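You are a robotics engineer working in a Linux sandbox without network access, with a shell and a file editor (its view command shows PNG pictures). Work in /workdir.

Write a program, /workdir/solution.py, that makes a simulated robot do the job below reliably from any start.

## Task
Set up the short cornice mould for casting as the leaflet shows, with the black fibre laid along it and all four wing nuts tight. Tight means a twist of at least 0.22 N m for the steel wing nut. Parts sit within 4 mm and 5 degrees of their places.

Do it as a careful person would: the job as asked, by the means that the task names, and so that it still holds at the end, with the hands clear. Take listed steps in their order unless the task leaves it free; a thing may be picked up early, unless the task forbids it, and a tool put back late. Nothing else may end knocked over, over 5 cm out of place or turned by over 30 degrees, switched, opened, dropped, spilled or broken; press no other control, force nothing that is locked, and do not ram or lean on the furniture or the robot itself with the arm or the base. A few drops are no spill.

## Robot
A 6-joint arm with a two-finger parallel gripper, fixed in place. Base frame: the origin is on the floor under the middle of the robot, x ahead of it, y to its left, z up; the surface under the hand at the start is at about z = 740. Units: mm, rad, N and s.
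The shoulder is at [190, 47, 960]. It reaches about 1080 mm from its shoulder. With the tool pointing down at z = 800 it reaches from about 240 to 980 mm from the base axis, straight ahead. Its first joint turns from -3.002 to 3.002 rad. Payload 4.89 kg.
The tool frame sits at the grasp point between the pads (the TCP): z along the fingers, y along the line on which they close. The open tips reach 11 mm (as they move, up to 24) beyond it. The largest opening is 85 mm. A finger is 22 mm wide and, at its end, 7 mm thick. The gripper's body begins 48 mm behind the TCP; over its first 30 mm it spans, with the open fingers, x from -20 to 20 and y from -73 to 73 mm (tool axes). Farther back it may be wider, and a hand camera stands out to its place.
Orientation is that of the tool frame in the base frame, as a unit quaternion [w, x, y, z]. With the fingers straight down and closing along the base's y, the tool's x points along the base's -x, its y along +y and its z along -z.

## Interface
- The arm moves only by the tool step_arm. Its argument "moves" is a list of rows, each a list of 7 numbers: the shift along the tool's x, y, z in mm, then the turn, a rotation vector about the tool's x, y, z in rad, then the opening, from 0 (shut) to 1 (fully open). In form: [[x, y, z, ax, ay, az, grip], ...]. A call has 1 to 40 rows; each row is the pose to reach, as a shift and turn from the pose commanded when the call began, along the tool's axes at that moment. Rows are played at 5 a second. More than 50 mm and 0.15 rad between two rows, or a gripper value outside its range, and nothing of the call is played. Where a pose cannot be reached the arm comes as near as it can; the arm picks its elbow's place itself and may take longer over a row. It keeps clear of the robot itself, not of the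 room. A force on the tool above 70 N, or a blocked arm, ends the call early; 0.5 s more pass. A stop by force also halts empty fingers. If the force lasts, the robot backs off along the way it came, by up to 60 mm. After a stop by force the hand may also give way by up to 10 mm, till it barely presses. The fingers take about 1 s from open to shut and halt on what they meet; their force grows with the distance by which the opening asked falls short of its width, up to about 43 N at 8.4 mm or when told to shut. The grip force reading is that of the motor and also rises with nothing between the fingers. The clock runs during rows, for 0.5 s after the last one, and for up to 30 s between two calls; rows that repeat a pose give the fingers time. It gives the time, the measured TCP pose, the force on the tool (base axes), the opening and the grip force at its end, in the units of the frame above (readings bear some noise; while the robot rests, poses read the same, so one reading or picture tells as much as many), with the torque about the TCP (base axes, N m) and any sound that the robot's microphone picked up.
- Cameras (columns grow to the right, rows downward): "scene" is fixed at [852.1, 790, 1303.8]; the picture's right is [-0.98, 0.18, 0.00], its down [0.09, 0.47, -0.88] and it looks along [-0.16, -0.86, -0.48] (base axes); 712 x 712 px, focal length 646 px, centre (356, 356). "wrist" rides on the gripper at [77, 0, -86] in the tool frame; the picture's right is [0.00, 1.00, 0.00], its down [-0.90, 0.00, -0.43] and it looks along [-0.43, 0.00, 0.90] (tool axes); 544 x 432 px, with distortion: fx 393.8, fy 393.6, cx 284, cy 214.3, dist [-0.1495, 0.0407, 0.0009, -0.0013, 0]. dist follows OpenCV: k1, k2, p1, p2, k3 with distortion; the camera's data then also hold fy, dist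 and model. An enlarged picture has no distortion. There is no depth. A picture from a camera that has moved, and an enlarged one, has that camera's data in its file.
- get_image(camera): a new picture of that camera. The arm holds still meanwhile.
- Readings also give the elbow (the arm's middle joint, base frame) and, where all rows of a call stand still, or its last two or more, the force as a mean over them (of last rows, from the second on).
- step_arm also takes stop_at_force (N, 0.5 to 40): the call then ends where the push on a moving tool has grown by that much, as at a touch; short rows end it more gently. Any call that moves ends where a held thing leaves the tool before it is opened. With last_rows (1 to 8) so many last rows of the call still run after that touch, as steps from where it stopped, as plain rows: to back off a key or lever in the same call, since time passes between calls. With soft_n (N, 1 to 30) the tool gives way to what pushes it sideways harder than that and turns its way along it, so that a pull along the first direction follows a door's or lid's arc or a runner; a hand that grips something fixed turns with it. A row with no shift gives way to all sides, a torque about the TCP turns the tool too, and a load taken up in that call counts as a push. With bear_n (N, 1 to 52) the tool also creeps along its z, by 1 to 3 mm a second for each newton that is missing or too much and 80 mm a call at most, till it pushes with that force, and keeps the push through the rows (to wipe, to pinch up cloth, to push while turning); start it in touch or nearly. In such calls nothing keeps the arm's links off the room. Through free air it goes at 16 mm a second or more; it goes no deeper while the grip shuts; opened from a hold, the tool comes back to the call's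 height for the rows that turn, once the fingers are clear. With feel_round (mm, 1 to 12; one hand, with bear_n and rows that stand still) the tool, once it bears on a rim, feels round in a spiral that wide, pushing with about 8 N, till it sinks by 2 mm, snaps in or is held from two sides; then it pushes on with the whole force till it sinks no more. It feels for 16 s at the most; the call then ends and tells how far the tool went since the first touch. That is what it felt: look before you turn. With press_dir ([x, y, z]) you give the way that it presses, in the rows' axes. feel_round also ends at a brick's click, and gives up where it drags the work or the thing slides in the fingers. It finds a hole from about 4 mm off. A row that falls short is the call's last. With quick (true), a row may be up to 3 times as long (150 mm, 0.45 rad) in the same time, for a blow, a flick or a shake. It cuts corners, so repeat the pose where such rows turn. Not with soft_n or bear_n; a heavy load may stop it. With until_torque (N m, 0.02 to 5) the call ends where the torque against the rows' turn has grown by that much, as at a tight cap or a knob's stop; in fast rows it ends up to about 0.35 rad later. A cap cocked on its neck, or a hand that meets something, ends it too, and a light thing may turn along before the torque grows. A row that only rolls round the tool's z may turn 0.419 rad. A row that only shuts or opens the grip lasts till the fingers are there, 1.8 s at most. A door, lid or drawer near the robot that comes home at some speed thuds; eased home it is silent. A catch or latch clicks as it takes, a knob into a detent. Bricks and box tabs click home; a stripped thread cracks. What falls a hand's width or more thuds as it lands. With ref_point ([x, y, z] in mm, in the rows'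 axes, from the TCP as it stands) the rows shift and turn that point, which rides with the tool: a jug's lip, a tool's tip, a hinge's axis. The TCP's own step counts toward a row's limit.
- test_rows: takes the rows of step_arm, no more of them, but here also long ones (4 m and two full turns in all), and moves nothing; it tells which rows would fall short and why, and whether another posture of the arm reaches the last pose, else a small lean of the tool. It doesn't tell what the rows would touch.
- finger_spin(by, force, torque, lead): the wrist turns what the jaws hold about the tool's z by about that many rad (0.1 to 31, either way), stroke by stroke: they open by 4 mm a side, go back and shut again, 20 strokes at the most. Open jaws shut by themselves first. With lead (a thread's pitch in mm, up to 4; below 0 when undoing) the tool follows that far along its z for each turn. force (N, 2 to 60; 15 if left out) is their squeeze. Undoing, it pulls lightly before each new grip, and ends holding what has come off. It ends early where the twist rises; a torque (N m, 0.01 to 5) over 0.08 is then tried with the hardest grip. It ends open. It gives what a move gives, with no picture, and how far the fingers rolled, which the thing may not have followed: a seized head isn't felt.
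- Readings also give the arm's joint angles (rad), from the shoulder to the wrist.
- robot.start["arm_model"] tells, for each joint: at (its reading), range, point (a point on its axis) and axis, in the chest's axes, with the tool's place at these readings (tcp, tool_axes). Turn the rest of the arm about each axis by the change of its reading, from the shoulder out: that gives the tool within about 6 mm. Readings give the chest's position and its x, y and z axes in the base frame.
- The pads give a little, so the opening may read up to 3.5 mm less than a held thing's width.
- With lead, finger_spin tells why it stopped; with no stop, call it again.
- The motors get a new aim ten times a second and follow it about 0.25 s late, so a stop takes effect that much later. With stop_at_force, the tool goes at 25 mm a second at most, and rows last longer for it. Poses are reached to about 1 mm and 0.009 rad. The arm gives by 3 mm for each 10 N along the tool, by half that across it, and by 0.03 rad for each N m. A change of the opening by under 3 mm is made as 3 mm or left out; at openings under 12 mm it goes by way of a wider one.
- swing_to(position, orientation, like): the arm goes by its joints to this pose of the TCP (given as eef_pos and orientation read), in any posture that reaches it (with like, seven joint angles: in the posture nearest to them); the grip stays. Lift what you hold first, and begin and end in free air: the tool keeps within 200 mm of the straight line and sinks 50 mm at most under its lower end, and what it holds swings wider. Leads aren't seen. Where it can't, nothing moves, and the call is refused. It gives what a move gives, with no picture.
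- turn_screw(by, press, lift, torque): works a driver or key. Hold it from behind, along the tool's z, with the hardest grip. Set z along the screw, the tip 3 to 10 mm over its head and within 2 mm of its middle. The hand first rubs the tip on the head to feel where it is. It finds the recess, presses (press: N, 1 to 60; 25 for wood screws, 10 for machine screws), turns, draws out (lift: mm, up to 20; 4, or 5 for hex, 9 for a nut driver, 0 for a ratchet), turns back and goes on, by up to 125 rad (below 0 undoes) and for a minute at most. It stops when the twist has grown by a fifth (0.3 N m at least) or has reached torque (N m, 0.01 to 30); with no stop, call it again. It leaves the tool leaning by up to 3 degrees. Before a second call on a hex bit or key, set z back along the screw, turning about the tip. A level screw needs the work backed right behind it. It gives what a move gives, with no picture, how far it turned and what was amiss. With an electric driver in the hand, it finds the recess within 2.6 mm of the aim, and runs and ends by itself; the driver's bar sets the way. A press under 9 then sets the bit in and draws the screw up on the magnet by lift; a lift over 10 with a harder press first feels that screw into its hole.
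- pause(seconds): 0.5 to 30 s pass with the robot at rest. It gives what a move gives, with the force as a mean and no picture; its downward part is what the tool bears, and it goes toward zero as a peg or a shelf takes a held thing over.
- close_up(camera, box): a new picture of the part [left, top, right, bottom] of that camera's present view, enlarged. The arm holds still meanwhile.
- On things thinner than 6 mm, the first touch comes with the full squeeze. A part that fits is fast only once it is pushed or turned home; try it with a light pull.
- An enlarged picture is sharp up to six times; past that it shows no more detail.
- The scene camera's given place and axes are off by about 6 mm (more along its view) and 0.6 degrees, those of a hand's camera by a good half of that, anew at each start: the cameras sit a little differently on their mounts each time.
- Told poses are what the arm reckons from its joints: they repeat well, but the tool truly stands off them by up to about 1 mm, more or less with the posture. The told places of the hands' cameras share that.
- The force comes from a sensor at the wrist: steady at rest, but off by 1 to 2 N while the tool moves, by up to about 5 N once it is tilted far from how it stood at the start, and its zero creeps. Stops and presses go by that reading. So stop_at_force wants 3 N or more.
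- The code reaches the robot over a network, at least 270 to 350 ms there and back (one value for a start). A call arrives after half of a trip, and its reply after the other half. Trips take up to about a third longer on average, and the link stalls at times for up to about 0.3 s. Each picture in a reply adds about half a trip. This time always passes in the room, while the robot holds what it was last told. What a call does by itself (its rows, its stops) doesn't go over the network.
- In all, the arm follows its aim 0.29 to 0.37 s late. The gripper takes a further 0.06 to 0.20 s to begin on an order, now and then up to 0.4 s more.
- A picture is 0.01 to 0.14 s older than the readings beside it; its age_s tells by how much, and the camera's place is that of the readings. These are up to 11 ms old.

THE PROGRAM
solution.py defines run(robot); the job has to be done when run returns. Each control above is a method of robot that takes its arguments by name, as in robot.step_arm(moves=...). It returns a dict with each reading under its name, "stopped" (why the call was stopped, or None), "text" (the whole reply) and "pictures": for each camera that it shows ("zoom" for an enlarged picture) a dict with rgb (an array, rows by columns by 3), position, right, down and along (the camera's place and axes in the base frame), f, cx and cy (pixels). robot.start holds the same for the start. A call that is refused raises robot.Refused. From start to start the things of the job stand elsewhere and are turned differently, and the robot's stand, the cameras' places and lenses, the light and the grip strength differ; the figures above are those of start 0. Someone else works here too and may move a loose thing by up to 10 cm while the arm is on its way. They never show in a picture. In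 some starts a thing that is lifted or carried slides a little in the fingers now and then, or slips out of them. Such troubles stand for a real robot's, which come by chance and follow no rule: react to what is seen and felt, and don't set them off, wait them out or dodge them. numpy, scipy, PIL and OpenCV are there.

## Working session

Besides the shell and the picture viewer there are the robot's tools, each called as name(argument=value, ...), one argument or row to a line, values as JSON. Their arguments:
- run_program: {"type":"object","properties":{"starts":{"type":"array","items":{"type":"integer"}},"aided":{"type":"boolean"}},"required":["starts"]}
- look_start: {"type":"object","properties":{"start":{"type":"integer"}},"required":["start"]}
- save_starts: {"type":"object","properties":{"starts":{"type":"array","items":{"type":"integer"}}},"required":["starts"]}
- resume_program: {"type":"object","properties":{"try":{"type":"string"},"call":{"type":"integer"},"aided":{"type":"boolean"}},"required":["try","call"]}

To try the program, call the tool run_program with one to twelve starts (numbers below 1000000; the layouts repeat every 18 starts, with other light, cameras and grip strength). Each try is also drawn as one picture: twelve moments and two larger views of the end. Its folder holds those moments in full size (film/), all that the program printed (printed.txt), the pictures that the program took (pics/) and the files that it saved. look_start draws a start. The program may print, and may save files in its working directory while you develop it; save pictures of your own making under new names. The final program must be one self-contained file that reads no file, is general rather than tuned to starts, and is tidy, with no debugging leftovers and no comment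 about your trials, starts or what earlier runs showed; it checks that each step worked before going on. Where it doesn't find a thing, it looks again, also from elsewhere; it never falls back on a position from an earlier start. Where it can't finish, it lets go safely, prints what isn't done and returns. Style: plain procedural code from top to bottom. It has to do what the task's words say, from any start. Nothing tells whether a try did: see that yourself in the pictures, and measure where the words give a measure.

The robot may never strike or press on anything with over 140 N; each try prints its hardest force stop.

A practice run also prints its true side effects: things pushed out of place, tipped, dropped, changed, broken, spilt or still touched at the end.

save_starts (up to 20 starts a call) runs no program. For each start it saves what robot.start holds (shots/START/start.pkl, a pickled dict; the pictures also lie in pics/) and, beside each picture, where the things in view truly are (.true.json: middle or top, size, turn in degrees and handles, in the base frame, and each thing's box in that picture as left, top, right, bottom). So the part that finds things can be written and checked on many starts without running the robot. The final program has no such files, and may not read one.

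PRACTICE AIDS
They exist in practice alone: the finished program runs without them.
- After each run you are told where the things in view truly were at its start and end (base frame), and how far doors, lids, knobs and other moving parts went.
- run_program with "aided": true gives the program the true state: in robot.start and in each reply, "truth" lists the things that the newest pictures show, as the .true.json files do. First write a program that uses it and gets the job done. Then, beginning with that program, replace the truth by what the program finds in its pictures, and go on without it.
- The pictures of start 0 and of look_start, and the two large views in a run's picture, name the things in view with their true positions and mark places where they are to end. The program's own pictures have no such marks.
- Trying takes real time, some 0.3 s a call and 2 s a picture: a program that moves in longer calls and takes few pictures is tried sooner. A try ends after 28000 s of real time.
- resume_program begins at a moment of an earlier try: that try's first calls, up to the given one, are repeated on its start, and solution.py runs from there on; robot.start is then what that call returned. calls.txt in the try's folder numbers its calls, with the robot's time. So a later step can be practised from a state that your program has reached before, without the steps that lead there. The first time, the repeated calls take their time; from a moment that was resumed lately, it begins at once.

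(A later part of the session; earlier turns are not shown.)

```bash
cd /workdir && cat src/d_arm.py src/f_move.py
```

```text
# ---------------------------------------------------------------- the arm

TABLE = 740.0
JOINTS = [0, 1, 3, 4, 5, 6]
JOINT_ROOM = np.array([0.1, 0.1, 0.25, 0.1, 0.3, 0.08])
DOWN = frame(axes=np.diag([-1.0, 1.0, -1.0]))


def connect(robot):
    """The program's record of the robot and of what it has seen."""
    start, model = robot.start, robot.start["arm_model"]
    chest = frame(start["chest position"], np.array(start["chest axes"]).T)
    home = chest @ frame(model["tcp"], Rotation.from_matrix(np.array(model["tool_axes"]).T).as_matrix())
    cell = SimpleNamespace(
        robot=robot, home=home, aim=home, opening=start["grip_width"],
        zero=np.array(model["at"])[JOINTS], limits=np.array(model["range"])[JOINTS],
        pivots=carry(chest, np.array(model["point"])[JOINTS]),
        axes=unit(np.array(model["axis"])[JOINTS] @ chest[:3, :3].T),
        lens=start["pictures"]["wrist"], correction=np.eye(4), table=TABLE, held=None, grasp=None, things=[],
        before=[], shaken=False)
    cell.mount = inverse(home) @ camera_frame(cell.lens)
    upright, pivots, _ = forward(cell, np.zeros(6))
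    cell.links = (*np.diff(pivots[1:4, 2]), pivots[4, 1] - pivots[0, 1], pivots[5, 0] - pivots[4, 0],
                  upright[1, 3] - pivots[4, 1])
    note(cell, start)
    return cell


def note(cell, reply):
    w, x, y, z = reply["orientation"]
    cell.tool = frame(reply["eef_pos"], Rotation.from_quat([x, y, z, w]).as_matrix())
    cell.joints = np.array(reply["joint angles"])[JOINTS]
    cell.width = reply["grip_width"]
    cell.squeeze = reply["gripper_force"]  #dbg
    cell.force = np.array(reply.get("mean force", reply["force"]), float)
    cell.moment = np.array(reply["moment"], float)
    cell.stopped = reply["stopped"]
    cell.text = reply["text"]
    return reply


def forward(cell, joints):
    """The tool's pose, and the joints' points and axes, at these joint angles."""
    pose, pivots, axes = np.eye(4), [], []
    for pivot, axis, change in zip(cell.pivots, cell.axes, joints - cell.zero):
        pivots.append(pose[:3, :3] @ pivot + pose[:3, 3])
        axes.append(pose[:3, :3] @ axis)
        rotation = cv2.Rodrigues(axis * change)[0]
        pose = pose @ frame(pivot - rotation @ pivot, rotation)
    return pose @ cell.home, np.array(pivots), np.array(axes)


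def solve(cell, goal, spare=1.0):
    """Joint angles for a tool pose with the elbow up; None if it is out of reach."""
    upper, lower, aside, elbow, hand = cell.links
    x, z = goal[:3, 0], goal[:3, 2]
    wrist = goal[:3, 3] - hand * z - cell.pivots[0]
    radius = math.hypot(wrist[0], wrist[1])
    if radius < 200 + 80 * spare:
        return None
    first = math.atan2(wrist[1], wrist[0]) - math.asin(aside / radius)
    outward, sideways = np.array([[math.cos(first), math.sin(first), 0], [-math.sin(first), math.cos(first), 0]])
    pitch = math.atan2(-z @ outward, -z[2])
    out, up = wrist @ outward - elbow * math.cos(pitch), wrist[2] + elbow * math.sin(pitch)
    bend = (out ** 2 + up ** 2 - upper ** 2 - lower ** 2) / (2 * upper * lower)
    if abs(bend) >= 1:
        return None
    third = math.acos(bend)
    second = math.atan2(out, up) - math.atan2(lower * math.sin(third), upper + lower * bend)
    back = math.sin(pitch) * EZ - math.cos(pitch) * outward
    joints = np.array([first, second, third, second + third - pitch, math.acos(np.clip(z @ sideways, -1, 1)),
                       math.atan2(-goal[:3, 1] @ back, x @ back)])
    room = np.minimum(joints - cell.limits[:, 0], cell.limits[:, 1] - joints) - spare * JOINT_ROOM
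    return joints if room.min() > 0 or not spare else None


def play(cell, poses, opening=None, **options):
    """Play tool poses as rows; returns whether all of them were run."""
    if opening is not None:
        cell.opening = float(np.clip(opening, 0, 85))
    for first in range(0, len(poses), 40):
        part = poses[first:first + 40]
        steps = [inverse(cell.aim) @ pose for pose in part]
        rows = [np.r_[step[:3, 3], turn_of(step), cell.opening / 85].tolist() for step in steps]
        note(cell, cell.robot.step_arm(moves=rows, **options))
        if cell.stopped or "bear_n" in options:
            cell.aim = halted([cell.aim] + part, cell.tool) if "row's line" in cell.text else cell.tool
            return not cell.stopped
        cell.aim = part[-1]
    return True


def halted(poses, tool):
    """The pose on a path that is nearest to where the tool has stopped."""
    def coordinates(pose):
        return np.r_[pose[:3, 3] - tool[:3, 3], 100 * turn_of(pose @ inverse(tool))]

    nearest = []
    for a, b in zip(poses, poses[1:]):
        here, way = coordinates(a), coordinates(b) - coordinates(a)
        share = np.clip(-here @ way / (way @ way + 1e-9), 0, 1)
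        nearest.append((np.linalg.norm(here + share * way), blend(a, b, share)))
    return min(nearest, key=lambda pair: pair[0])[1]


def line(start, goal, step=40.0, angle=0.12):
    distance, turned = apart(start, goal)
    count = int(max(1, np.ceil(distance / step), np.ceil(turned / angle)))
    return [blend(start, goal, k / count) for k in range(1, count + 1)]


def go(cell, goal, opening=None, step=40.0, **options):
    return play(cell, line(cell.aim, goal, step) + [goal], opening, **options)


def jaws(cell, opening):
    play(cell, [cell.aim] * 3, opening)


def trim(cell, goal, spot=(0, 0, 0)):
    """In free air, bring a point that rides with the tool as near to its goal as the arm's steps allow."""
    for _ in range(3):
        twist = np.round(turn_of(goal @ inverse(cell.tool)) / ANGLE_STEP * 0.85) * ANGLE_STEP
        reached = frame(cell.tool[:3, 3], turn(twist) @ cell.tool[:3, :3])
        offset = np.round((carry(goal, spot) - carry(reached, spot)) * 0.9)
        if not offset.any() and not twist.any():
            break
        play(cell, [frame(cell.aim[:3, 3] + offset, turn(twist) @ cell.aim[:3, :3])] * 3)


ANGLE_STEP = np.radians(0.5)


def tip(opening):
    """How far the finger tips reach beyond the TCP."""
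    return np.sqrt(57.5 ** 2 - (opening / 2 - 5.5) ** 2) - 33


def hand_boxes(opening):
    half, end = opening / 2, tip(opening)
    boxes = [box(20, 43, (-48, -100)), box(38, 38, (-100, -190)), box((-56, -30), 18, (-82, -125)),
             box((60, 98), 16, (-83, -117)), box((30, 70), 8, (-100, -130))]
    for side in SIDES:
        boxes += [box(11, (side * half, side * (half + 7.5)), (end, end - 38)),
                  box(8, (side * half, side * (half + 14)), (end - 6, end - 38)),
                  box(15, (side * half, side * (half + 31)), (end - 38, end - 58)),
                  box(20, (side * 10, side * max(half + 31, 64)), (end - 58, -92))]
    return np.array(boxes)


# ---------------------------------------------------------------- pictures

def camera_frame(picture):
    axes = np.array([picture["right"], picture["down"], picture["along"]]).T
    return frame(picture["position"], Rotation.from_matrix(axes).as_matrix())


def as_view(picture, eye):
    rgb = np.ascontiguousarray(picture["rgb"])
    return {"rgb": rgb, "soft": cv2.GaussianBlur(rgb.astype(np.float32), (0, 0), 0.8), "eye": eye,
            "f": picture["f"], "centre": np.array([picture["cx"], picture["cy"]]) - 0.5, "blockers": []}


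def raw_pixels(cell, tool, points):
    """Where points lie in the hand camera's plain picture."""
    local = carry(inverse(tool @ cell.mount @ cell.correction), points)
    flat = local[:, :2] / np.maximum(local[:, 2:], 1)
    square = np.minimum(np.sum(flat ** 2, 1, keepdims=True), 1.5)
    k1, k2 = cell.lens["dist"][:2]
    return flat * (1 + k1 * square + k2 * square ** 2) * cell.lens["f"] + (cell.lens["cx"], cell.lens["cy"])


def look(cell, points=None, margin=8.0):
    """An undistorted picture of the hand camera, enlarged to these points if any are given."""
    size = np.array(cell.lens["rgb"].shape[1::-1], float)
    low, high = np.zeros(2), size
    if points is not None:
        points = np.atleast_2d(points)
        pixels = np.clip(raw_pixels(cell, cell.tool, points), 0, size)
        distance = np.linalg.norm(points.mean(0) - (cell.tool @ cell.mount)[:3, 3])
        span = np.ptp(pixels, axis=0) + 2 * margin * cell.lens["f"] / distance
        span = size * np.clip((span / size).max(), 1 / 6, 1)
        low = np.clip((pixels.min(0) + pixels.max(0) - span) / 2, 0, size - span)
        high = low + span
    reply = cell.robot.close_up(camera="wrist", box=[int(round(v)) for v in (*low, *high)])
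    picture = reply["pictures"]["zoom"]
    told = camera_frame(picture)
    cell.tool = told @ inverse(cell.mount)
    view = as_view(picture, told @ cell.correction)
    view["tool"] = cell.tool
    view["blockers"] = [(cell.tool, hand_boxes(cell.width)[5:], 1.5)]
    return view

# ---------------------------------------------------------------- keeping clear of things
# A solid is a 5 x 3 array: a box's centre, its half sizes and its three axes.

def solids(pose, boxes):
    axes = np.broadcast_to(pose[:3, :3].T, (len(boxes), 3, 3))
    return np.concatenate([carry(pose, boxes.mean(1))[:, None], np.diff(boxes, axis=1) / 2, axes], 1)


def extents(bodies):
    return np.einsum("nk,nkj->nj", bodies[:, 1], abs(bodies[:, 2:]))


def gap(ones, others, most=30.0):
    """The least room between two sets of solids; below zero where they overlap."""
    if not len(ones) or not len(others):
        return most
    rough = abs(ones[:, None, 0] - others[None, :, 0]) - extents(ones)[:, None] - extents(others)[None]
    first, second = np.nonzero(rough.max(2) < most)
    if not len(first):
        return most
    a, b = ones[first], others[second]
    crossed = np.cross(a[:, 2:, None], b[:, None, 2:]).reshape(-1, 9, 3)
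    axes = np.concatenate([a[:, 2:], b[:, 2:], crossed / (np.linalg.norm(crossed, axis=2, keepdims=True) + 1e-9)], 1)
    room = abs(axes @ (a[:, 0] - b[:, 0])[..., None])
    for body in (a, b):
        room = room - abs(axes @ body[:, 2:].transpose(0, 2, 1)) @ body[:, 1, :, None]
    room = np.where(abs(axes).sum(2) > 0.5, room[..., 0], -1e3)
    return min(most, room.max(1).min())


def surroundings(cell, *but, floor=0):
    """The solids of all known things, but for those named and the one in the hand."""
    bodies = [solids(pose, boxes) for pose, boxes, _ in blockers(cell, cell.held, *but)]
    return np.concatenate(bodies + [slab(cell.table + floor)])


def slab(top):
    return solids(shift(0, 0, top), box(2000, 2000, (-200, 0))[None])


def wrist_solids(cell, tool, joints):
    """The arm's last links, with a berth round them."""
    _, forearm, aside, elbow, hand = cell.links
    link = frame(tool[:3, 3] - hand * tool[:3, 2], turn(EZ * joints[0]) @ turn(EY * (joints[1] + joints[2] - joints[3])))
    return np.concatenate([solids(tool, box(46, 46, (-150, -305))[None]),
                           solids(link, np.array([box((-165, 0), 50, 50), box((-160, -45), (-185, 60), 55)])),
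                           solids(link @ shift(-elbow, -aside, 0) @ spin(EY, joints[3]), box(45, 50, (-forearm, 0))[None])])


def clearance(cell, tool, opening, others, joints=None):
    bodies = solids(tool, hand_boxes(opening))
    if joints is not None:
        bodies = np.concatenate([bodies, wrist_solids(cell, tool, joints)])
    return gap(bodies, others)


def joint_path(cell, start, goal):
    """Tool poses, a row apart, along a straight line in the joints."""
    count = 1
    while True:
        angles = np.linspace(start, goal, count + 1)
        poses = [forward(cell, joints)[0] for joints in angles]
        stride = max(max(d / 45, a / 0.138) for d, a in map(apart, poses, poses[1:]))
        if stride <= 1:
            return list(zip(poses[1:], angles[1:]))
        count = max(count + 1, int(count * stride))


def carried(cell, tool, opening, joints=None):
    """The solids of the hand, of its load and, where joint angles are given, of the wrist."""
    bodies = [solids(tool, hand_boxes(opening))]
    if cell.held:
        bodies.append(solids(tool @ inverse(cell.grasp), SHAPES[cell.held.kind]["boxes"]))
    if joints is not None:
        bodies.append(wrist_solids(cell, tool, joints))
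    return np.concatenate(bodies)


def lowest(bodies):
    return (bodies[:, 0, 2] - extents(bodies)[:, 2]).min()


def route(cell, goal, opening):
    """A path to a tool pose that clears all that is known, and whatever else may stand on the table."""
    others = surroundings(cell)
    first, last = solve(cell, cell.aim, 0), solve(cell, goal, 0)
    first = cell.joints.copy() if first is None else first
    first[5] = cell.joints[5] + wrap(first[5] - cell.joints[5])

    def room(tool, joints):
        bodies = carried(cell, tool, max(opening, cell.width), joints)
        return np.array([gap(bodies, others), lowest(bodies) - cell.table - CRUISE + 30])

    def raised(tool, joints, height):
        lifted = solve(cell, moved(tool, EZ * max(0, height - tool[2, 3])), 0)
        if lifted is None:
            return joints - np.array([0, 0.35, -0.3, -0.05, 0, 0]) * max(0, height - tool[2, 3]) / 200
        return np.r_[lifted[:5], joints[5] + wrap(lifted[5] - joints[5])]

    needed = np.minimum(22, np.minimum(room(cell.aim, first), room(goal, last)) - 1)
    low, best = min(cell.aim[2, 3], goal[2, 3]), None
    for rise, draw_in in ((0, 0), (40, 0), (90, 0), (150, 0), (150, 1), (240, 0), (300, 1), (400, 1)):
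        stops = [first, raised(cell.aim, first, low + rise), raised(goal, last, low + rise), last]
        if draw_in:
            stops.insert(2, (stops[1] + stops[2]) / 2 + (0, -0.35, 0.4, 0.05, 0, 0))
        path = [step for a, b in zip(stops, stops[1:]) if abs(a - b).max() > 0.01 for step in joint_path(cell, a, b)]
        spare = min([(room(*step) - needed).min() for step in path[:-1]], default=0)
        if best is None or spare > best[0]:
            best = spare, path
        if spare >= 0:
            break
    if best[0] < 0: print('    route short by', best[0], needed)  #dbg
    return [pose for pose, _ in best[1][:-1]] + [goal]


def travel(cell, goal, opening=None):
    """Go to a pose through free air; returns whether nothing stopped the arm."""
    if solve(cell, goal, 0) is None:
        return False
    path = route(cell, goal, cell.opening if opening is None else opening)
    return play(cell, path + [goal], opening)


CRUISE = 75.0
SIGHT = np.array([-0.3, 0.0, 0.954])


def vantage(cell, target, distance, roll=None, lean=None):
    """A free tool pose from which the hand camera sees a point, steeply unless a lean is asked."""
    target, eye = np.asarray(target, float), cell.mount[:3, 3]
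    outward = unit((target - cell.pivots[0]) * (1, 1, 0))
    others, options = surroundings(cell), []
    for tilt in (0, 0.25, 0.5, 0.75):
        for nod in (0, 0.3) if lean is None else (lean,):
            for yaw in np.arange(24) * np.pi / 12:
                axes = turn(np.cross(outward, EZ) * tilt) @ turn(EZ * yaw) @ DOWN[:3, :3] @ turn(EY * nod)
                for far in distance * np.array([1, 1.3, 1.7]):
                    tool = frame(target - axes @ (eye + far * SIGHT), axes)
                    joints = solve(cell, tool)
                    if joints is not None:
                        slant = tilt if lean is not None else np.arccos(-axes[2] @ unit(SIGHT))
                        effort = 0.12 * abs(joints - cell.joints).sum() if roll is None else abs(joints[5] - roll)
                        options.append((2 * slant + effort + 1.5 * far / distance, tool, joints))
    for _, tool, joints in sorted(options, key=lambda option: option[0]):
        if clearance(cell, tool, cell.width, others, joints) >= 30 and not screened(cell, tool, target):
            return tool
    return None


def screened(cell, tool, target):
    """Whether the leaflet stands between the hand camera and a point."""
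    eye = (tool @ cell.mount)[:3, 3]
    for thing in cell.things:
        back = inverse(thing.pose)
        if thing.kind == "leaflet" and hidden(carry(back, eye), carry(back, [target]), SHAPES["leaflet"]["boxes"])[0]:
            return True
    return False
```

```bash
cd /workdir && cat src/e_find.py
```

```text
# ---------------------------------------------------------------- finding things in pictures

COUNTS = {"rack": 1, "rule": 2, "lath": 2, "bridge": 2, "stop": 2, "wad": 3, "pin": 4, "nut": 4}


def ramp(value, low, high):
    return np.clip((value - low) / (high - low), 0, 1)


def tint(cell, view, kind):
    """How much each pixel has the colour of a kind of thing, from 0 to 1; the table is the yardstick."""
    logs = np.log(view["soft"] + 4) - cell.wood
    light = logs[..., 1]
    red, blue = logs[..., 0] - light, logs[..., 2] - light
    warmth = red + 0.9 * blue
    if kind == "rule":
        return ramp(red, -0.28, -0.42) * ramp(blue, 0.26, 0.18)
    if kind == "bridge":
        return ramp(red, -0.26, -0.34) * ramp(blue, 0.3, 0.4)
    if kind == "stop":
        return ramp(warmth, 0.08, 0.22)
    if kind == "pin":
        return ramp(blue + 0.5 * red - 0.15 * np.clip(light, -1, 1), -0.34, -0.48) * ramp(red, -0.45, -0.35)
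    if kind in ("lath", "rack"):
        return ramp(warmth - 0.2 * np.clip(light, 0, 1), -0.08, -0.17) * ramp(red, -0.3, -0.22) * ramp(blue, 0.24, 0.18)
    if kind == "wad":
        return ramp(np.hypot(red + 0.27, blue - 0.29), 0.22, 0.1) * ramp(light, -0.45, -0.75)
    if kind == "nut":
        return ramp(abs(blue - red - 0.56), 0.43, 0.23) * ramp(abs(red + 0.93 * blue), 0.19, 0.11)
    return ramp(logs[..., 2], 0.35, 0.6)


def covered(view, pose, boxes, grow=0.0):
    """The pixels on which some boxes lie."""
    mask = np.zeros(view["rgb"].shape[:2], np.uint8)
    shares = np.linspace(0, 1, 7)[:, None, None, None]
    for points in corners(boxes + np.array([[-grow], [grow]])):
        pixels, depth = project(view, carry(pose, points[:, None] * shares + points[None] * (1 - shares)))
        if (depth > 20).any():
            cv2.fillConvexPoly(mask, cv2.convexHull(np.round(pixels[depth > 20]).astype(np.int32)), 1)
    return mask > 0


def layer_of(view, evidence, known):
    """A view with its evidence, and with the pixels that are free of the fingers and of known things."""
    taken = np.zeros(view["rgb"].shape[:2], bool)
    for pose, boxes, grow in view["blockers"] + known:
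        taken |= covered(view, pose, boxes, grow)
    return view, np.dstack([evidence, ~taken]).astype(np.float32)


def layers(cell, views, kind, known):
    """The layers of a kind's tint. Grey areas that are too wide for a wing nut are left out."""
    stack = []
    for view in views:
        evidence = tint(cell, view, kind)
        if kind == "nut":
            size = int(26 * view["f"] * -view["eye"][2, 2] / (view["eye"][2, 3] - cell.table)) | 1
            wide = cv2.morphologyEx(cv2.blur(evidence, (3, 3)), cv2.MORPH_OPEN, np.ones((size, size)))
            evidence = np.maximum(0, evidence - cv2.dilate(wide, np.ones((5, 5))))
        stack.append(layer_of(view, evidence, known))
    return stack


def novelty(view, before, level):
    """How much each pixel differs from an earlier picture that was taken from nearly the same place."""
    pixels = np.indices(view["rgb"].shape[:2])[::-1].transpose(1, 2, 0)
    earlier = sample(before["soft"], project(before, on_level(view, pixels, level))[0])
    change = np.log((view["soft"] + 10) / (earlier + 10))
    return ramp(abs(change - np.median(change, (0, 1))).max(2), 0.06, 0.2)


def support(stack, points):
    """The mean tint at points, over the views that see them; few views count for less."""
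    total, weights = 0, 0.35
    for view, layer in stack:
        pixels, depth = project(view, points)
        values = sample(layer, np.clip(pixels, -9, 999))
        weight = values[..., 1] * in_picture(view, pixels) * (depth > 30)
        total, weights = total + weight * values[..., 0], weights + weight
    return total / weights


def chart(place, half, pitch):
    """A level grid of points round a pose."""
    x, y = (np.arange(-h, h + 0.1, pitch) for h in half)
    points = np.stack(np.broadcast_arrays(x[None], y[:, None], 0.0), -1)
    return SimpleNamespace(place=place, pitch=pitch, points=carry(place, points))


def footprint(grid, stack, levels, doubt=0.05):
    """For each grid point, how well the column over it has the tint at all these heights."""
    total, weights = 0, doubt
    for view, layer in stack:
        back, plans = inverse(view["eye"]), []
        lens = np.array([[view["f"], 0, view["centre"][0]], [0, view["f"], view["centre"][1]], [0, 0, 1]])
        for level in levels:
            columns = np.c_[back[:3, :3] @ grid.place[:3, :2] * grid.pitch, carry(back, grid.points[0, 0] + level * EZ)]
            plans.append(cv2.warpPerspective(layer, lens @ columns, grid.points.shape[1::-1],
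                                             flags=cv2.INTER_LINEAR | cv2.WARP_INVERSE_MAP))
        plan = np.min(plans, 0)
        total, weights = total + plan[..., 0] * plan[..., 1], weights + plan[..., 1]
    return (total / weights).astype(np.float32)


def patches(grid, evidence, polygon, band, angles):
    """Score, for each grid point, the best turn of a polygon with evidence inside and none round it."""
    best, turns = np.full(evidence.shape, -9, np.float32), np.zeros(evidence.shape, np.float32)
    polygon = np.array(polygon, float)
    reach = int((np.linalg.norm(polygon, axis=1).max() + band) / grid.pitch) + 2
    for angle in angles:
        drawn = np.zeros((2 * reach + 1,) * 2, np.uint8)
        spots = polygon @ turn(EZ * angle)[:2, :2].T / grid.pitch + reach
        cv2.fillPoly(drawn, [np.round(spots * 16).astype(np.int32)], 1, shift=4)
        inside = ramp(cv2.distanceTransform(drawn, cv2.DIST_L2, 3), 0.3, 1.9)
        outside = cv2.distanceTransform(1 - drawn, cv2.DIST_L2, 3) * grid.pitch
        round_it = (outside > 0) & (outside <= band)
        kernel = inside / inside.sum() - 0.7 * round_it / round_it.sum()
        score = cv2.filter2D(evidence, -1, kernel.astype(np.float32), borderType=cv2.BORDER_CONSTANT)
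        turns[score > best] = angle
        best = np.maximum(best, score)
    return best, turns


def peaks(grid, scores, turns, count, spacing):
    """The poses and scores of the highest peaks."""
    scores, found = scores.copy(), []
    for _ in range(count):
        spot = np.unravel_index(scores.argmax(), scores.shape)
        found.append((frame(grid.points[spot], grid.place[:3, :3]) @ spin(EZ, turns[spot]), scores[spot]))
        scores[np.linalg.norm(grid.points - grid.points[spot], axis=-1) < spacing] = -9
    return found


def bed_guesses(view):
    """Poses at which the picture shows something like the bed with its pale core, the best first."""
    grid = chart(shift(450, 0, TABLE + PLATE + 22), (700, 1000), 5)
    pixels, depth = project(view, grid.points)
    radius = np.linalg.norm(grid.points[..., :2], axis=-1)
    seen = in_picture(view, pixels) & (depth > 100)
    blue = sample(view["soft"], pixels)[..., 2]
    pale = np.where(seen, blue / np.percentile(np.r_[blue[seen], 1], 99), 1.1).astype(np.float32) ** 2
    disc = cv2.getStructuringElement(cv2.MORPH_ELLIPSE, (41, 41))
    evidence = np.clip(pale - cv2.morphologyEx(cv2.blur(pale, (3, 3)), cv2.MORPH_OPEN, disc), 0, 1) * seen
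    scores, turns = patches(grid, evidence.astype(np.float32), rectangle(150, 55), 30, np.arange(36) * np.pi / 36)
    scores[(radius < 350) | (radius > 1050)] = -9
    guesses = []
    for pose, score in peaks(grid, scores, turns, 5, 70):
        pose = moved(pose, -22 * EZ) @ spin(EZ, np.pi * (pose[:3, 1] @ (pose[:3, 3] * (1, 1, 0)) < 0))
        pose, share, _ = max((fit(SHAPES["bed"], pose, [view], (20, 20, 5, 0, 0, 0.1), reaches)
                              for reaches in ((25, 12, 6), (12, 6, 6))), key=lambda option: option[1])
        guesses.append((score, share, pose))
    return sorted(guesses, key=lambda guess: -guess[1] - guess[0])[:3]


def wood_colour(bed, views):
    """The table's colour (as logarithms): the commonest one round the bed."""
    points = chart(bed @ shift(0, 0, -PLATE), (500, 240), 20).points.reshape(-1, 3)
    points = points[abs(carry(inverse(bed), points)[:, 0]) > 230]
    colours = []
    for view in views:
        pixels, depth = project(view, points)
        colours.append(sample(view["soft"], np.clip(pixels, -9, 999))[in_picture(view, pixels) & (depth > 100)])
    logs = np.log(np.vstack(colours) + 4)
    middle = np.median(logs, 0)
    for reach in (0.3, 0.2):
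        middle = np.median(logs[np.linalg.norm(logs - middle, axis=1) < reach], 0)
    return middle.astype(np.float32)


def blockers(cell, *but):
    return [(thing.pose, SHAPES[thing.kind]["boxes"], 1.0) for thing in cell.things
            if not any(thing is other for other in but)]


def find_leaflet(cell, views):
    """The leaflet's pose, from its pale margin against what lies round it, and how well it fits."""
    def margin(inset):
        return [point(x, 0, 6) + inset * SLOPE for x in np.linspace(-190, 190, 8)] + [
            point(side * (210 - inset), 0, 6) + up * SLOPE for side in SIDES for up in np.linspace(20, 280, 6)]

    stack = layers(cell, views, "leaflet", [])
    offsets = chart(cell.bed.pose @ shift(0, 220, -PLATE), (300, 100), 8).points.reshape(-1, 1, 3)
    options = []
    for yaw in np.linspace(-0.4, 0.4, 21):
        axes = (cell.bed.pose @ spin(EZ, yaw))[:3, :3]
        score = (support(stack, offsets + margin(6) @ axes.T) - support(stack, offsets + margin(-10) @ axes.T)).mean(1)
        options.append((score.max(), frame(offsets[score.argmax(), 0], axes)))
    pose = max(options, key=lambda option: option[0])[1]
    return fit(SHAPES["leaflet"], pose, views, (10, 10, 0, 0, 0, 0.05), (12, 6, 3))[:2]


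def resting(kind, way):
    """A thing that is turned in some way, on the table round the origin, and its size as it lies."""
    points = carry(way, corners(SHAPES[kind]["boxes"]).reshape(-1, 3))
    low, high = points.min(0), points.max(0)
    return frame(-(low + high) * (0.5, 0.5, 0) - low * EZ) @ way, high - low


def plan_view(kind):
    """A thing as it is laid out: its pose, its outline from above, and heights at which it fills that outline."""
    rest, size = resting(kind, spin(EX, np.pi / 2 * (kind == "nut")))
    if kind == "wad":
        return rest, TEARDROP, (6, 11)
    if kind == "nut":
        return rest, carry(rest, [(x, 0, z) for x, z in mirrored([(7.5, 0)] + WING)])[:, :2], (7.5,)
    height = {"rule": RULE_TOP, "stop": NOTCH_Z}.get(kind, size[2])
    return rest, rectangle(*size[:2] / 2), (height * (0.65 if kind == "bridge" else 0.3), height * 0.9)


NUDGES = {"rule": [shift(x, 0, 0) for x in (0, -14, 14)],
          "stop": [shift(x, 0, 0) @ spin(EZ, yaw) for x, yaw in ((0, 0), (-6, 0), (6, 0), (0, -0.08), (0, 0.08))],
          "bridge": [shift(x, 0, 0) for x in (0, -8, 8)]}


def find_lying(cell, kind, views, grid, known):
    """The pose of the best match for a kind of thing on the table, and how sure that is."""
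    rest, polygon, levels = plan_view(kind)
    count = int(np.clip(np.abs(polygon).max() / 2.2, 18, 80))
    angles = np.arange(count * (2 if kind in ("wad", "nut") else 1)) * np.pi / count
    scores, turns = patches(grid, footprint(grid, layers(cell, views, kind, known), levels), polygon, 5, angles)
    options = []
    for spot, score in peaks(grid, scores, turns, 3 if kind == "nut" else 1, 25):
        for nudge in NUDGES.get(kind, [np.eye(4)]):
            pose, share = settle(cell, kind, spot @ nudge @ rest, views, (6, 3, 2))
            options.append((score, share, pose))
    return max(options, key=lambda option: option[0] + option[1])


def settle(cell, kind, pose, views, reaches, *but):
    """Fit a thing that keeps its height and its slant."""
    give = (4, 4, 0.4, 0.002, 0.002, 0.15)
    pose, share, _ = fit(SHAPES[kind], pose, views, give, reaches, blockers(cell, *but), axes=np.eye(3))
    return grooved(cell, pose, views, *but) if kind == "rule" else pose, share


def grooved(cell, pose, views, *but):
    """A side rule's pose, turned round if its grooves show on the other side."""
    turned = pose @ spin(EZ, np.pi)
    shares = [fit(SHAPES["grooves"], side, views, (0.7, 0.4, 0, 0, 0, 0), (1.5, 1), blockers(cell, *but))[1]
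              for side in (pose, turned)]
    print('    grooves', np.round(shares, 2).tolist())  #dbg
    return turned if shares[1] > shares[0] + 0.05 else pose


def find_pin(cell, views, grid, known):
    """The pose of the best match for a pin, which may stand, lean or lie, and how sure that is."""
    stack, heads = layers(cell, views, "pin", known), []
    disc = [(6.5 * np.cos(a), 6.5 * np.sin(a)) for a in np.arange(12) * np.pi / 6]
    for level in (7.5, 15.5, 23.5, 31.5, 39.5, 47.5):
        scores, turns = patches(grid, footprint(grid, stack, (level - 4, level + 4)), disc, 4, [0])
        spot, score = peaks(grid, scores, turns, 1, 0)[0]
        heads.append((score + 0.1 * (level == 39.5), spot[:3, 3] + level * EZ))
    score, head = max(heads, key=lambda option: option[0])
    leaning = [frame(head) @ spin(EZ, yaw) @ spin(EX, lean) @ shift(0, 0, -39.5)
               for lean in np.radians([25, 40, 55, 70, 85]) for yaw in np.arange(24) * np.pi / 12]
    shanks = np.array([carry(pose, np.outer(np.arange(2, 32, 4), EZ)) for pose in leaning])
    merits = support(stack, shanks).mean(1) - abs(shanks[:, 0, 2] - cell.table - 3) / 60
    options = []
    for pose, give, favour in ((shift(*head[:2], cell.table), (3, 3, 0.3, 0, 0, 0), 0.2),
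                               (frame(head - 39.5 * EZ), (3, 3, 4, 0.02, 0.02, 0), 0.1),
                               (leaning[merits.argmax()], (3, 3, 3, 0.15, 0.15, 0), 0.0)):
        pose, share, _ = fit(SHAPES["pin"], pose, views, give, (4, 2, 1.5), blockers(cell))
        options.append((share + favour, share, pose))
    return (score, *max(options, key=lambda option: option[0])[1:])


def masks(cell, kinds, *but):
    return [(thing.pose, SHAPES[thing.kind]["boxes"], 1.5) for thing in cell.things
            if thing.kind in kinds and not any(thing is other for other in but)]


def lookalikes(kind):
    return kind, "leaflet", *{"nut": ("bed", "wad"), "lath": ("rack",)}.get(kind, ())


def find(cell, kind, views, grid):
    """Find one more thing of a kind, beside those that are known."""
    known = masks(cell, SHAPES if kind == "nut" else lookalikes(kind))
    return find_pin(cell, views, grid, known) if kind == "pin" else find_lying(cell, kind, views, grid, known)


# ---------------------------------------------------------------- things that lie anyhow

RANDOM = np.random.default_rng(1)
SYMMETRY = {"rack": 2, "rule": 1, "stop": 2, "wad": 1, "lath": 2, "bridge": 2, "pin": 12, "nut": 2}


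@functools.lru_cache(maxsize=None)
def skin(kind):
    """Points just under a thing's surface, along its edges."""
    form = SHAPES[kind]
    points = [0.92 * spot + 0.08 * form["body"].mean(0) for spot in form["body"]]
    for a, b, one, other in form["edges"]:
        count = int(np.linalg.norm(b - a) / 25) + 1
        points += [a + (k + 0.5) / count * (b - a) - 0.8 * (one + other) for k in range(count)]
    for a, b, ra, rb in form["cones"] if kind != "rule" else ():
        points += [a + share * (b - a) + (ra + share * (rb - ra) - 0.8) * (turn(EZ * k) @ EX)
                   for share in (0.08, 0.5, 0.92) for k in np.arange(8) * np.pi / 4]
    return np.array(points)


def relief(cell, thing):
    """A map of the heights on which a thing could have come to lie: the table, and all that stands on it."""
    heights = np.full((400, 600), -300, np.float32)
    tops = [(carry(cell.bed.pose, corners(TABLE_TOP[None]))[0], cell.table)] + [
        (points, points[:, 2].max()) for pose, boxes, _ in blockers(cell, thing) for points in carry(pose, corners(boxes))]
    for points, top in sorted(tops, key=lambda pair: pair[1]):
        cv2.fillConvexPoly(heights, cv2.convexHull(map_spots(cell, points).astype(np.int32)), float(top))
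    return cv2.dilate(heights, np.ones((5, 5) if thing.kind in ("nut", "pin") else (11, 11)))


TABLE_TOP = box(650, (-270, 450), 0)


def map_spots(cell, points):
    return carry(inverse(cell.bed.pose), points)[..., :2] / 2.5 + (300, 160)


def coverage(cell, stack, points, poses):
    """For each pose: the mean tint on a thing's points, less a penalty where it lies under the table or floats."""
    spots = (points @ poses[..., :3, :3].swapaxes(-1, -2) + poses[..., None, :3, 3]).reshape(-1, *points.shape)
    floating = (spots[..., 2] - sample(cell.relief, map_spots(cell, spots))).min(-1) - 3
    sunk = cell.table - spots[..., 2].min(-1)
    return (support(stack, spots).mean(-1) - np.clip(np.maximum(floating, sunk) / 30, 0, 1)).reshape(poses.shape[:-2])


def climb(cell, stack, points, poses, strides):
    """Let each pose climb, by random steps, to where the thing's points have the most tint."""
    centre = frame(points.mean(0))
    spread = points.var(0)
    levers = np.sqrt(spread.sum() - spread)
    for stride in strides:
        steps = np.tile(np.eye(4), (40, 1, 1))
        change = RANDOM.normal(size=(39, 6)) * stride * (RANDOM.random((39, 6)) < 0.5)
        steps[1:, :3, :3], steps[1:, :3, 3] = turn(np.clip(change[:, 3:] / levers, -0.7, 0.7)), change[:, :3]
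        trials = poses[:, None] @ (centre @ steps @ inverse(centre))
        scores = coverage(cell, stack, points, trials)
        poses = trials[np.arange(len(poses)), scores.argmax(1)]
    order = np.argsort(-scores.max(1))
    return poses[order], scores.max(1)[order]


def suspects(cell, thing, stack, grid):
    """Rough poses, with their scores, at which a thing may lie; the likeliest first."""
    points, levels = skin(thing.kind), np.arange(5, 110, 8)
    size = np.sort(np.ptp(points, axis=0))
    ceiling = sample(cell.relief, map_spots(cell, grid.points)) - cell.table + size[1]
    volume = np.array([cv2.blur(footprint(grid, stack, (level,), 0.5), (3, 3)) * (level < ceiling) for level in levels])
    weights = np.clip(volume, 0.01, 1).astype(float).ravel() ** 5
    level, row, column = np.unravel_index(RANDOM.choice(len(weights), 9000, p=weights / weights.sum()), volume.shape)
    poses = np.tile(np.eye(4), (len(level), 1, 1))
    poses[:, :3, :3] = Rotation.from_quat(RANDOM.normal(size=(len(level), 4))).as_matrix()
    poses[:, :3, 3] = grid.points[row, column] + np.outer(levels[level], EZ) - poses[:, :3, :3] @ points.mean(0)
    poses = poses[np.argsort(-coverage(cell, stack, points[::2], poses))]
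    poses = np.array([thing.pose, *poses[spaced(poses, points.mean(0), size[2], 8)[:48]]])
    poses, scores = climb(cell, stack, points[::2], poses, np.geomspace(size[2] / 10 + 3, 0.8, 36))
    return [(poses[k], scores[k]) for k in spaced(poses, points.mean(0), size[2], 1)[:4]]


def spaced(poses, centre, distance, most):
    """The numbers of those poses that have fewer than so many earlier ones within a distance."""
    spots, kept = poses[:1000, :3, :3] @ centre + poses[:1000, :3, 3], []
    for number, spot in enumerate(spots):
        if np.sum(np.linalg.norm(spots[kept] - spot, axis=1) < distance) < most:
            kept.append(number)
    return kept


def recognise(cell, thing, guess, stack, views):
    """Try a thing all ways round at a rough pose; returns the pose that the pictures bear out best, and how well."""
    kind, points = thing.kind, skin(thing.kind)
    centre = frame(points.mean(0))
    if kind == "wad":
        level = frame(carry(guess, points.mean(0))) @ spin(EZ, heading(guess[:3, 0]))
        poses = [level @ spin(EZ, yaw) @ inverse(centre) for yaw in np.arange(6) * np.pi / 3]
    else:
        ways = [spin(EZ, yaw) @ spin(EX, roll) for yaw in (0, np.pi) for roll in np.arange(12) * np.pi / 6]
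        if kind in ("nut", "pin"):
            ways += [frame(axes=axes) for axes in Rotation.from_quat(RANDOM.normal(size=(60, 4))).as_matrix()]
        poses = np.array([guess @ centre @ way @ inverse(centre) for way in ways])
        poses = climb(cell, stack, points, poses, np.geomspace(6, 0.6, 24))[0]
    options, tried = [], []
    for pose in (upright(kind, pose) for pose in poses):
        if len(tried) < 12 and all(misfit(kind, pose, other)[1] > 0.17 for other in tried):
            tried.append(pose)
            pose, share, _ = fit(SHAPES[kind], pose, views, (4, 4, 4, 0.2, 0.2, 0.2), (5, 3, 2, 1), blockers(cell, thing))
            options.append((share + 0.5 * coverage(cell, stack, points, pose[None])[0], share, pose))
    print('    recognise', thing.kind, [(round(float(o[0]), 2), round(float(o[1]), 2)) for o in options])  #dbg
    _, share, pose = max(options, key=lambda option: option[0])
    return grooved(cell, pose, views, thing) if kind == "rule" else pose, share


def upright(kind, pose):
    """A lath is the same upside down: of its two poses, the one with the top up."""
    return pose @ shift(0, 0, 20) @ spin(EX, np.pi) if kind == "lath" and pose[2, 2] < 0 else pose


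def nearest_variant(kind, pose, other):
    """Of the poses in which a thing fills the same place, the one that is most like another."""
    error = inverse(pose) @ other
    yaw = np.arctan2(error[1, 0] - error[0, 1], error[0, 0] + error[1, 1])
    return pose @ spin(EZ, yaw if kind == "pin" else yaw - wrap(yaw, 2 * np.pi / SYMMETRY[kind]))


def misfit(kind, pose, other):
    return apart(nearest_variant(kind, pose, other), other)
```

```bash
cd /workdir && cat src/g_plan.py
```

```text
# ---------------------------------------------------------------- planning grasps
# A grasp is the tool's pose in the frame of the thing that it holds.

# How far a thing is guided by its seat, and how much of that it may slide down by itself.
ENTRY = {"rule": STUD_TOP, "stop": RULE_TOP, "wad": 0, "lath": 12, "bridge": 12, "pin": 32, "nut": 0}
SLIDE = {"rule": 14, "stop": 16, "wad": 0, "lath": 4, "bridge": 4, "pin": 8, "nut": 0}
PITCHES = (0, -10, 10, -20, 20, -30, 30, -40, 40, -50, 50)
LEANS = (0, -8, 8, -17, 17, -28, 28, -38, 38)
FETCH = 10
# A bar's width, its lower and upper face, the heights and spots at which it is pinched, and the cost of a spot.
BARS = {"rule": (30, 0, 42, (19, 25), (0, -15, 15, -30, 30), 0.1),
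        "stop": (12, 0, 48, (29, 35), (0, -12, 12, -24, 24), 0.05),
        "lath": (14, 0, 20, (4, 9), range(-160, 161, 20), 0.025),
        "bridge": (18, 16, 30, (13.5, 19), range(-75, 76, 15), 0.05)}


def hold(cost, base, width, pitches=PITCHES, leans=(0,), rough=False):
    """Where a thing can be pinched: base is the frame of the finger tips' lowest point.

    A hold that costs FETCH or more only serves to get the thing to a better spot or pose.
    In a rough one the thing may turn as the fingers shut.
    """
    return SimpleNamespace(cost=cost, base=base, width=width, pitches=pitches, leans=leans, rough=rough)


def bar_holds(thing):
    width, low, high, levels, spots, rate = BARS[thing.kind]
    holds = [hold(abs(x) * rate + abs(z - levels[0]) / 4, shift(x, 0, z), width, leans=LEANS) for z in levels for x in spots]
    for quarter in range(4) if thing.odd else ():
        across, deep = (high - low, width) if quarter % 2 else (width, high - low)
        top = shift(0, 0, (low + high) / 2) @ spin(EX, quarter * np.pi / 2) @ shift(0, 0, deep / 2)
        holds += [hold(FETCH + abs(x) * rate + 40 / bite, shift(x, 0, 0) @ top @ shift(0, 0, -bite), across,
                       leans=LEANS[:5])
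                  for x in spots for bite in min(deep - 1.5, 23) * np.array([1, 0.75, 0.45])
                  if (thing.pose @ top)[2, 2] > -0.3]
    return holds


def stands_up(thing):
    return thing.pose[2, 2] > 0.97


def nut_holds(thing):
    """Across the tips of the wings."""
    if stands_up(thing):
        return [hold(0, shift(0, 0, 7) @ spin(EZ, np.pi / 2), 41, (0,))]
    if abs(thing.pose[2, 0]) > 0.45:
        return []
    bottom = carry(thing.pose, skin("nut"))[:, 2].min() - 0.8
    level = frame(np.r_[carry(thing.pose, WING_TIPS.mean(0))[:2], bottom]) @ spin(EZ, heading(thing.pose[:3, 0]) + np.pi / 2)
    return [hold(abs(x) / 4 + up / 3, inverse(thing.pose) @ level @ shift(x, 0, tips_gap(thing) + up), 41)
            for x in (0, -4.5, 4.5, -8.5, 8.5) for up in (0, 2.5)]


def tips_gap(thing):
    """How far the finger tips stay off the table; they must brush it to get hold of a wing that lies on it."""
    if thing.kind != "nut":
        return 1.2
    low = carry(thing.pose, WING_TIPS)[:, 2].min() - carry(thing.pose, skin("nut"))[:, 2].min()
    return float(np.clip(low - 5, -0.3, 1.2))


def rough_holds(thing):
    """From above, for a small thing that lies anyhow."""
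    points, holds = carry(thing.pose, skin(thing.kind)), []
    along = heading(thing.pose[:3, 2 if thing.kind == "pin" else 0])
    for yaw in np.arange(12) * np.pi / 12:
        for aside in (0, -6, 6):
            level = frame(points.mean(0)) @ spin(EZ, along + yaw) @ shift(aside, 0, 0)
            local = carry(inverse(level), points)
            local = local[abs(local[:, 0]) < 12]
            low, high = local.min(0) - 0.8, local.max(0) + 0.8
            for share in (0.1, 0.35, 0.55):
                base = level @ shift(0, (low[1] + high[1]) / 2, low[2] + share * (high[2] - low[2]))
                holds.append(hold(FETCH + 2 * abs(np.sin(2 * yaw)) + abs(aside) / 4 + 6 * share,
                                  inverse(thing.pose) @ base, high[1] - low[1], rough=True))
    return holds


def holds(thing):
    if thing.kind in BARS:
        return bar_holds(thing)
    if thing.kind == "pin":
        return rough_holds(thing) + [hold(0.3 * (low - 34), shift(0, 0, low) @ spin(EZ, yaw), 14, PITCHES + (-62, 62))
                                     for low in (34, 38) for yaw in np.arange(24) * np.pi / 24 + heading(thing.pose[2])]
    return rough_holds(thing) + (nut_holds(thing) if thing.kind == "nut" else [hold(0, shift(-9, 0, 2.5), 40)])


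def grasps(thing, fetching):
    """All ways to take a thing from above, the best first. A hand that leans across a bar rolls it into its pads."""
    options = []
    for spot in [spot for spot in holds(thing) if fetching or spot.cost < FETCH]:
        for pitch in np.radians(spot.pitches):
            rise = 7 * np.cos(pitch) + 11 * abs(np.sin(pitch))
            pose = spot.base @ shift(0, 0, rise) @ DOWN @ spin(EY, pitch) @ shift(0, 0, 7 - tip(spot.width))
            cost = spot.cost + 2 * abs(pitch)
            if thing.kind == "nut" and not spot.rough:
                x, _, z = carry(inverse(pose), WING_TIPS).T
                bite = min(11 - abs(x).max(), tip(spot.width) - z.max())
                cost += 3 / bite if bite > 1.2 else np.inf
            if cost < np.inf and (thing.pose @ pose)[2, 2] < -0.4:
                options += [SimpleNamespace(cost=cost + 1.5 * bool(lean) + 4 * abs(lean), pose=pose @ half, lean=lean,
                                            width=spot.width, rough=spot.rough)
                            for half in (np.eye(4), HALF_TURN) for lean in np.radians(spot.leans)]
    return sorted(options, key=lambda option: option.cost)


HALF_TURN = spin(EZ, np.pi)


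def closing_pose(cell, thing, grasp):
    """Where the tool shuts for a grasp, with the finger tips kept off the table."""
    reach = tip(grasp.width) - 8
    tool = thing.pose @ grasp.pose @ shift(0, 0, reach) @ spin(EX, grasp.lean) @ shift(0, 0, -reach)
    pads = solids(tool, hand_boxes(grasp.width + 14 * bool(grasp.lean))[5:])
    return moved(tool, EZ * max(0, cell.table + tips_gap(thing) - lowest(pads)))


def above(cell, tool, height):
    """The tool raised, and drawn toward the robot where its reach calls for that."""
    inward = unit((cell.pivots[0] - tool[:3, 3]) * (1, 1, 0))
    poses = [moved(tool, height * EZ + pull * inward) for pull in (0, 10, 20, 35, 60, 100)]
    return next((pose for pose in poses if solve(cell, pose, 0.7) is not None), poses[-1])


def approach(cell, thing, tool, opening):
    """The poses by which the tool comes in: above all that stands on the table, then just short of the thing."""
    if thing.kind in BARS and abs(thing.pose[2, 0]) > 0.7:
        return above(cell, tool @ shift(0, 0, -90), 25), tool @ shift(0, 0, -75)
    low = lowest(solids(tool, hand_boxes(opening)[5:]))
    top = carry(thing.pose, corners(SHAPES[thing.kind]["boxes"]))[..., 2].max() - 12 * (thing.kind == "rule")
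    near = tool @ shift(0, 0, -(top + 6 - low) / max(-tool[2, 2], 0.5))
    return above(cell, near, max(25, cell.table + CRUISE - top - 6)), near


def pick_cost(cell, thing, tool, width, others):
    """The cost of coming in to a pose, and the best opening for that; None where it can't be done."""
    joints = solve(cell, tool)
    if joints is None or clearance(cell, tool, width + 5, others, joints) < 0.8:
        return None
    hover, near = approach(cell, thing, tool, width)
    if any(solve(cell, pose, 0.3) is None for pose in (hover, near, moved(tool, 15 * EZ))):
        return None
    if clearance(cell, tool, width, slab(cell.table), joints) < tips_gap(thing) - 0.3:
        return None
    own, best = solids(thing.pose, SHAPES[thing.kind]["boxes"]), (0.8, None)
    for opening in np.minimum(85, width + np.array([20, 16, 12, 9, 7, 5])):
        inner = gap(solids(tool, hand_boxes(opening)), own)
        outer = min(clearance(cell, pose, opening, others, joints) for pose in (tool, blend(tool, near, 0.5), near, hover))
        if min(inner, outer) > best[0]:
            best = min(inner, outer), opening
        if outer > inner:
            break
    return best[1] and (8 / best[0] + 2 * (1 + tool[2, 2]) + 0.02 * abs(joints[5] - cell.joints[5]), best[1])


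def place_cost(cell, kind, grasp, width, goal, others):
    """The cost of letting a thing go at a goal, and how far above it; None where it can't be done."""
    tool = goal @ grasp
    joints = solve(cell, tool)
    if joints is None or solve(cell, moved(tool, EZ * (ENTRY[kind] + 50)), 0.7) is None:
        return None
    for slide in np.arange(0, SLIDE[kind] + 1, 2):
        room = min(clearance(cell, moved(tool, EZ * (slide + d)), width + 7, others, joints) for d in (0, 20))
        if room > 1:
            return 1 / room + 0.05 * slide + 0.01 * abs(joints[5]), slide
    return None


def steep_goals(kind, grasp, goals):
    """The goals at which the hand would still point down well enough."""
    least = 0.05 if kind == "nut" else 0.4
    return [(cost, goal) for cost, goal in goals if goal[2, :3] @ grasp[:3, 2] < -least]


def best_goal(cell, kind, grasp, width, goals, others):
    """Of goals with their costs, the one at which a held thing is best let go: cost, goal, slide."""
    best = None
    for cost, goal in sorted(steep_goals(kind, grasp, goals), key=lambda option: option[0]):
        if best and cost + 0.3 > best[0] and cost > 0:
            break
        result = place_cost(cell, kind, grasp, width, goal, others)
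        if result and (best is None or cost + result[0] < best[0]):
            best = cost + result[0], goal, result[1]
    return best


def plan_pick(cell, thing, goals=None, fetching=False):
    """The best way to take a thing so that it can be let go at one of the goals, if there are any."""
    others, best = surroundings(cell, thing, floor=-3), None
    for grasp in grasps(thing, fetching):
        if best and grasp.cost + 1 > best.cost:
            break
        if goals is not None and not steep_goals(thing.kind, grasp.pose, goals):
            continue
        tool = closing_pose(cell, thing, grasp)
        held = grasp.pose if grasp.lean else inverse(thing.pose) @ tool
        raised = apart(held, grasp.pose)[0]
        taking = raised < 7 and pick_cost(cell, thing, tool, grasp.width, others[:-1])
        if not taking:
            continue
        cost = grasp.cost + taking[0] + 0.2 * raised + 3 * sum(
            distance < 6 and angle < 0.15 for distance, angle in (apart(tool, other) for other in thing.misses))
        if goals and (best is None or cost < best.cost):
            placing = best_goal(cell, thing.kind, held, grasp.width, goals, others)
            cost += placing[0] if placing else np.inf
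        if cost < (best.cost if best else np.inf):
            best = SimpleNamespace(cost=cost, thing=thing, grasp=grasp, opening=taking[1])
    return best


def free_spots(cell, thing, ways):
    """The best poses on the table, with their costs, at which a thing rests in one of some ways with room all round."""
    others = np.concatenate([surroundings(cell, thing)[:-1], solids(cell.bed.pose, box(230, 130, 60)[None])])
    boxes, spots = SHAPES[thing.kind]["boxes"], []
    for way in ways:
        rest = resting(thing.kind, way)[0]
        for spot in chart(cell.bed.pose @ shift(0, -50, -PLATE), (560, 160), 40).points.reshape(-1, 3):
            reach = np.linalg.norm((spot - cell.pivots[0])[:2])
            for yaw in np.arange(12) * np.pi / 6 if 480 < reach < 800 else ():
                pose = frame(spot) @ spin(EZ, yaw) @ rest
                room = gap(solids(pose, boxes), others, 80)
                if room > 25 and (abs(carry(inverse(cell.bed.pose) @ pose, corners(boxes))[..., :2]) < (590, 235)).all():
                    spots.append(((80 - room) / 10 + np.linalg.norm(spot - thing.pose[:3, 3]) / 300, pose))
    spots = sorted(spots, key=lambda option: option[0])[:60 * len(ways)]
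    return [(0.1 + cost - spots[0][0], pose) for cost, pose in spots]


def parking(cell, thing):
    """Lists of free spots for a thing, the most useful first.

    A bar that has fallen over is stood on its end, to be taken by its other faces; a pin on its head is toppled.
    """
    now = frame(axes=thing.pose[:3, :3])
    if thing.kind in BARS:
        choices = [[np.eye(4)], [spin(EY, side * np.pi / 2) for side in SIDES], [spin(EX, k * np.pi / 2) for k in (1, 2, 3)]]
    elif thing.kind == "pin" and now[2, 2] < -0.5:
        choices = [[spin(axis, side) @ now for axis in (EX, EY) for side in SIDES]]
    else:
        choices = [[np.eye(4) if thing.kind == "wad" or now[2, 2] > 0.9 else now]]
    return (free_spots(cell, thing, ways) for ways in choices)


def variants(kind, pose):
    """The poses in which a thing fills the same place, each with no cost."""
    return [(0, pose @ spin(EZ, 2 * np.pi * k / SYMMETRY[kind])) for k in range(SYMMETRY[kind])]


def stands(cell):
    """Poses, with their costs, from which a wing nut that is let go comes to stand on a side rule."""
    return [(abs(lean - 0.35) + abs(yaw) + 2 * (side > 0),
             cell.bed.pose @ shift(0, side * STUD_Y, RULE_TOP + 7.5 * np.sin(lean)) @ spin(EZ, yaw + flip)
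             @ spin(EX, lean * (1 if flip else -1)))
            for side in SIDES for yaw in (0, -0.4, 0.4) for flip in (0, np.pi) for lean in np.radians([5, 17, 28])]


# ---------------------------------------------------------------- the mould

CORE_TOP = 31.5


def mould():
    """The places in the leaflet's order. Each names the places that it rests on, and where along it."""
    def place(name, kind, pose, *rests):
        return SimpleNamespace(name=name, kind=kind, pose=pose, rests=rests, thing=None, done=False)

    across = spin(EZ, np.pi / 2)
    hands, depths = {-1: "left", 1: "right"}, {-1: "near", 1: "far"}
    rules = {b: place(f"{depths[b]} side rule", "rule", shift(0, b * STUD_Y, 0) @ spin(EZ, np.pi * (b > 0)))
             for b in (1, -1)}
    nuts = [place(f"{depths[b]} {hands[a]} wing nut", "nut", shift(a * STUD_X, b * STUD_Y, RULE_TOP))
            for b in (1, -1) for a in SIDES]
    stops = {a: place(f"{hands[a]} end stop", "stop", shift(a * GROOVE_X, 0, 0) @ across,
                      *[(rules[b], b * 63) for b in SIDES]) for a in SIDES}
    wads = [place(f"{name} fibre wad", "wad", shift(x, 0, CORE_TOP))
            for name, x in (("left", -100), ("middle", 0), ("right", 100))]
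    laths = [place(f"{depths[b]} lath", "lath", shift(0, b * NOTCH_Y, NOTCH_Z),
                   *[(stops[a], a * GROOVE_X) for a in SIDES]) for b in (1, -1)]
    bridges = {a: place(f"{hands[a]} bridge", "bridge", shift(a * PEG_X, 0, RULE_TOP) @ across,
                        *[(rules[b], b * STUD_Y) for b in SIDES]) for a in SIDES}
    pins = [place(f"{depths[b]} {hands[a]} pin", "pin", shift(a * PEG_X, b * PIN_Y, RULE_TOP + BRIDGE_TOP - 32),
                  (bridges[a], 0)) for a in SIDES for b in (1, -1)]
    return [*rules.values(), *nuts, *stops.values(), *wads, *laths, *bridges.values(), *pins]


def seat(cell, place):
    """Where a place really is: it goes with the things that it rests on."""
    drawn = cell.bed.pose @ place.pose
    if not place.rests:
        return drawn
    ends = carry(drawn, [x * EX for _, x in place.rests])
    real = np.array([carry(under.thing.pose @ inverse(cell.bed.pose @ under.pose), end)
                     for (under, _), end in zip(place.rests, ends)])
    yaw = wrap(heading(real[-1] - real[0]) - heading(ends[-1] - ends[0]))
    return frame(drawn[:3, 3] + (real - ends).mean(0) * (1, 1, 0), turn(EZ * yaw) @ drawn[:3, :3])
```

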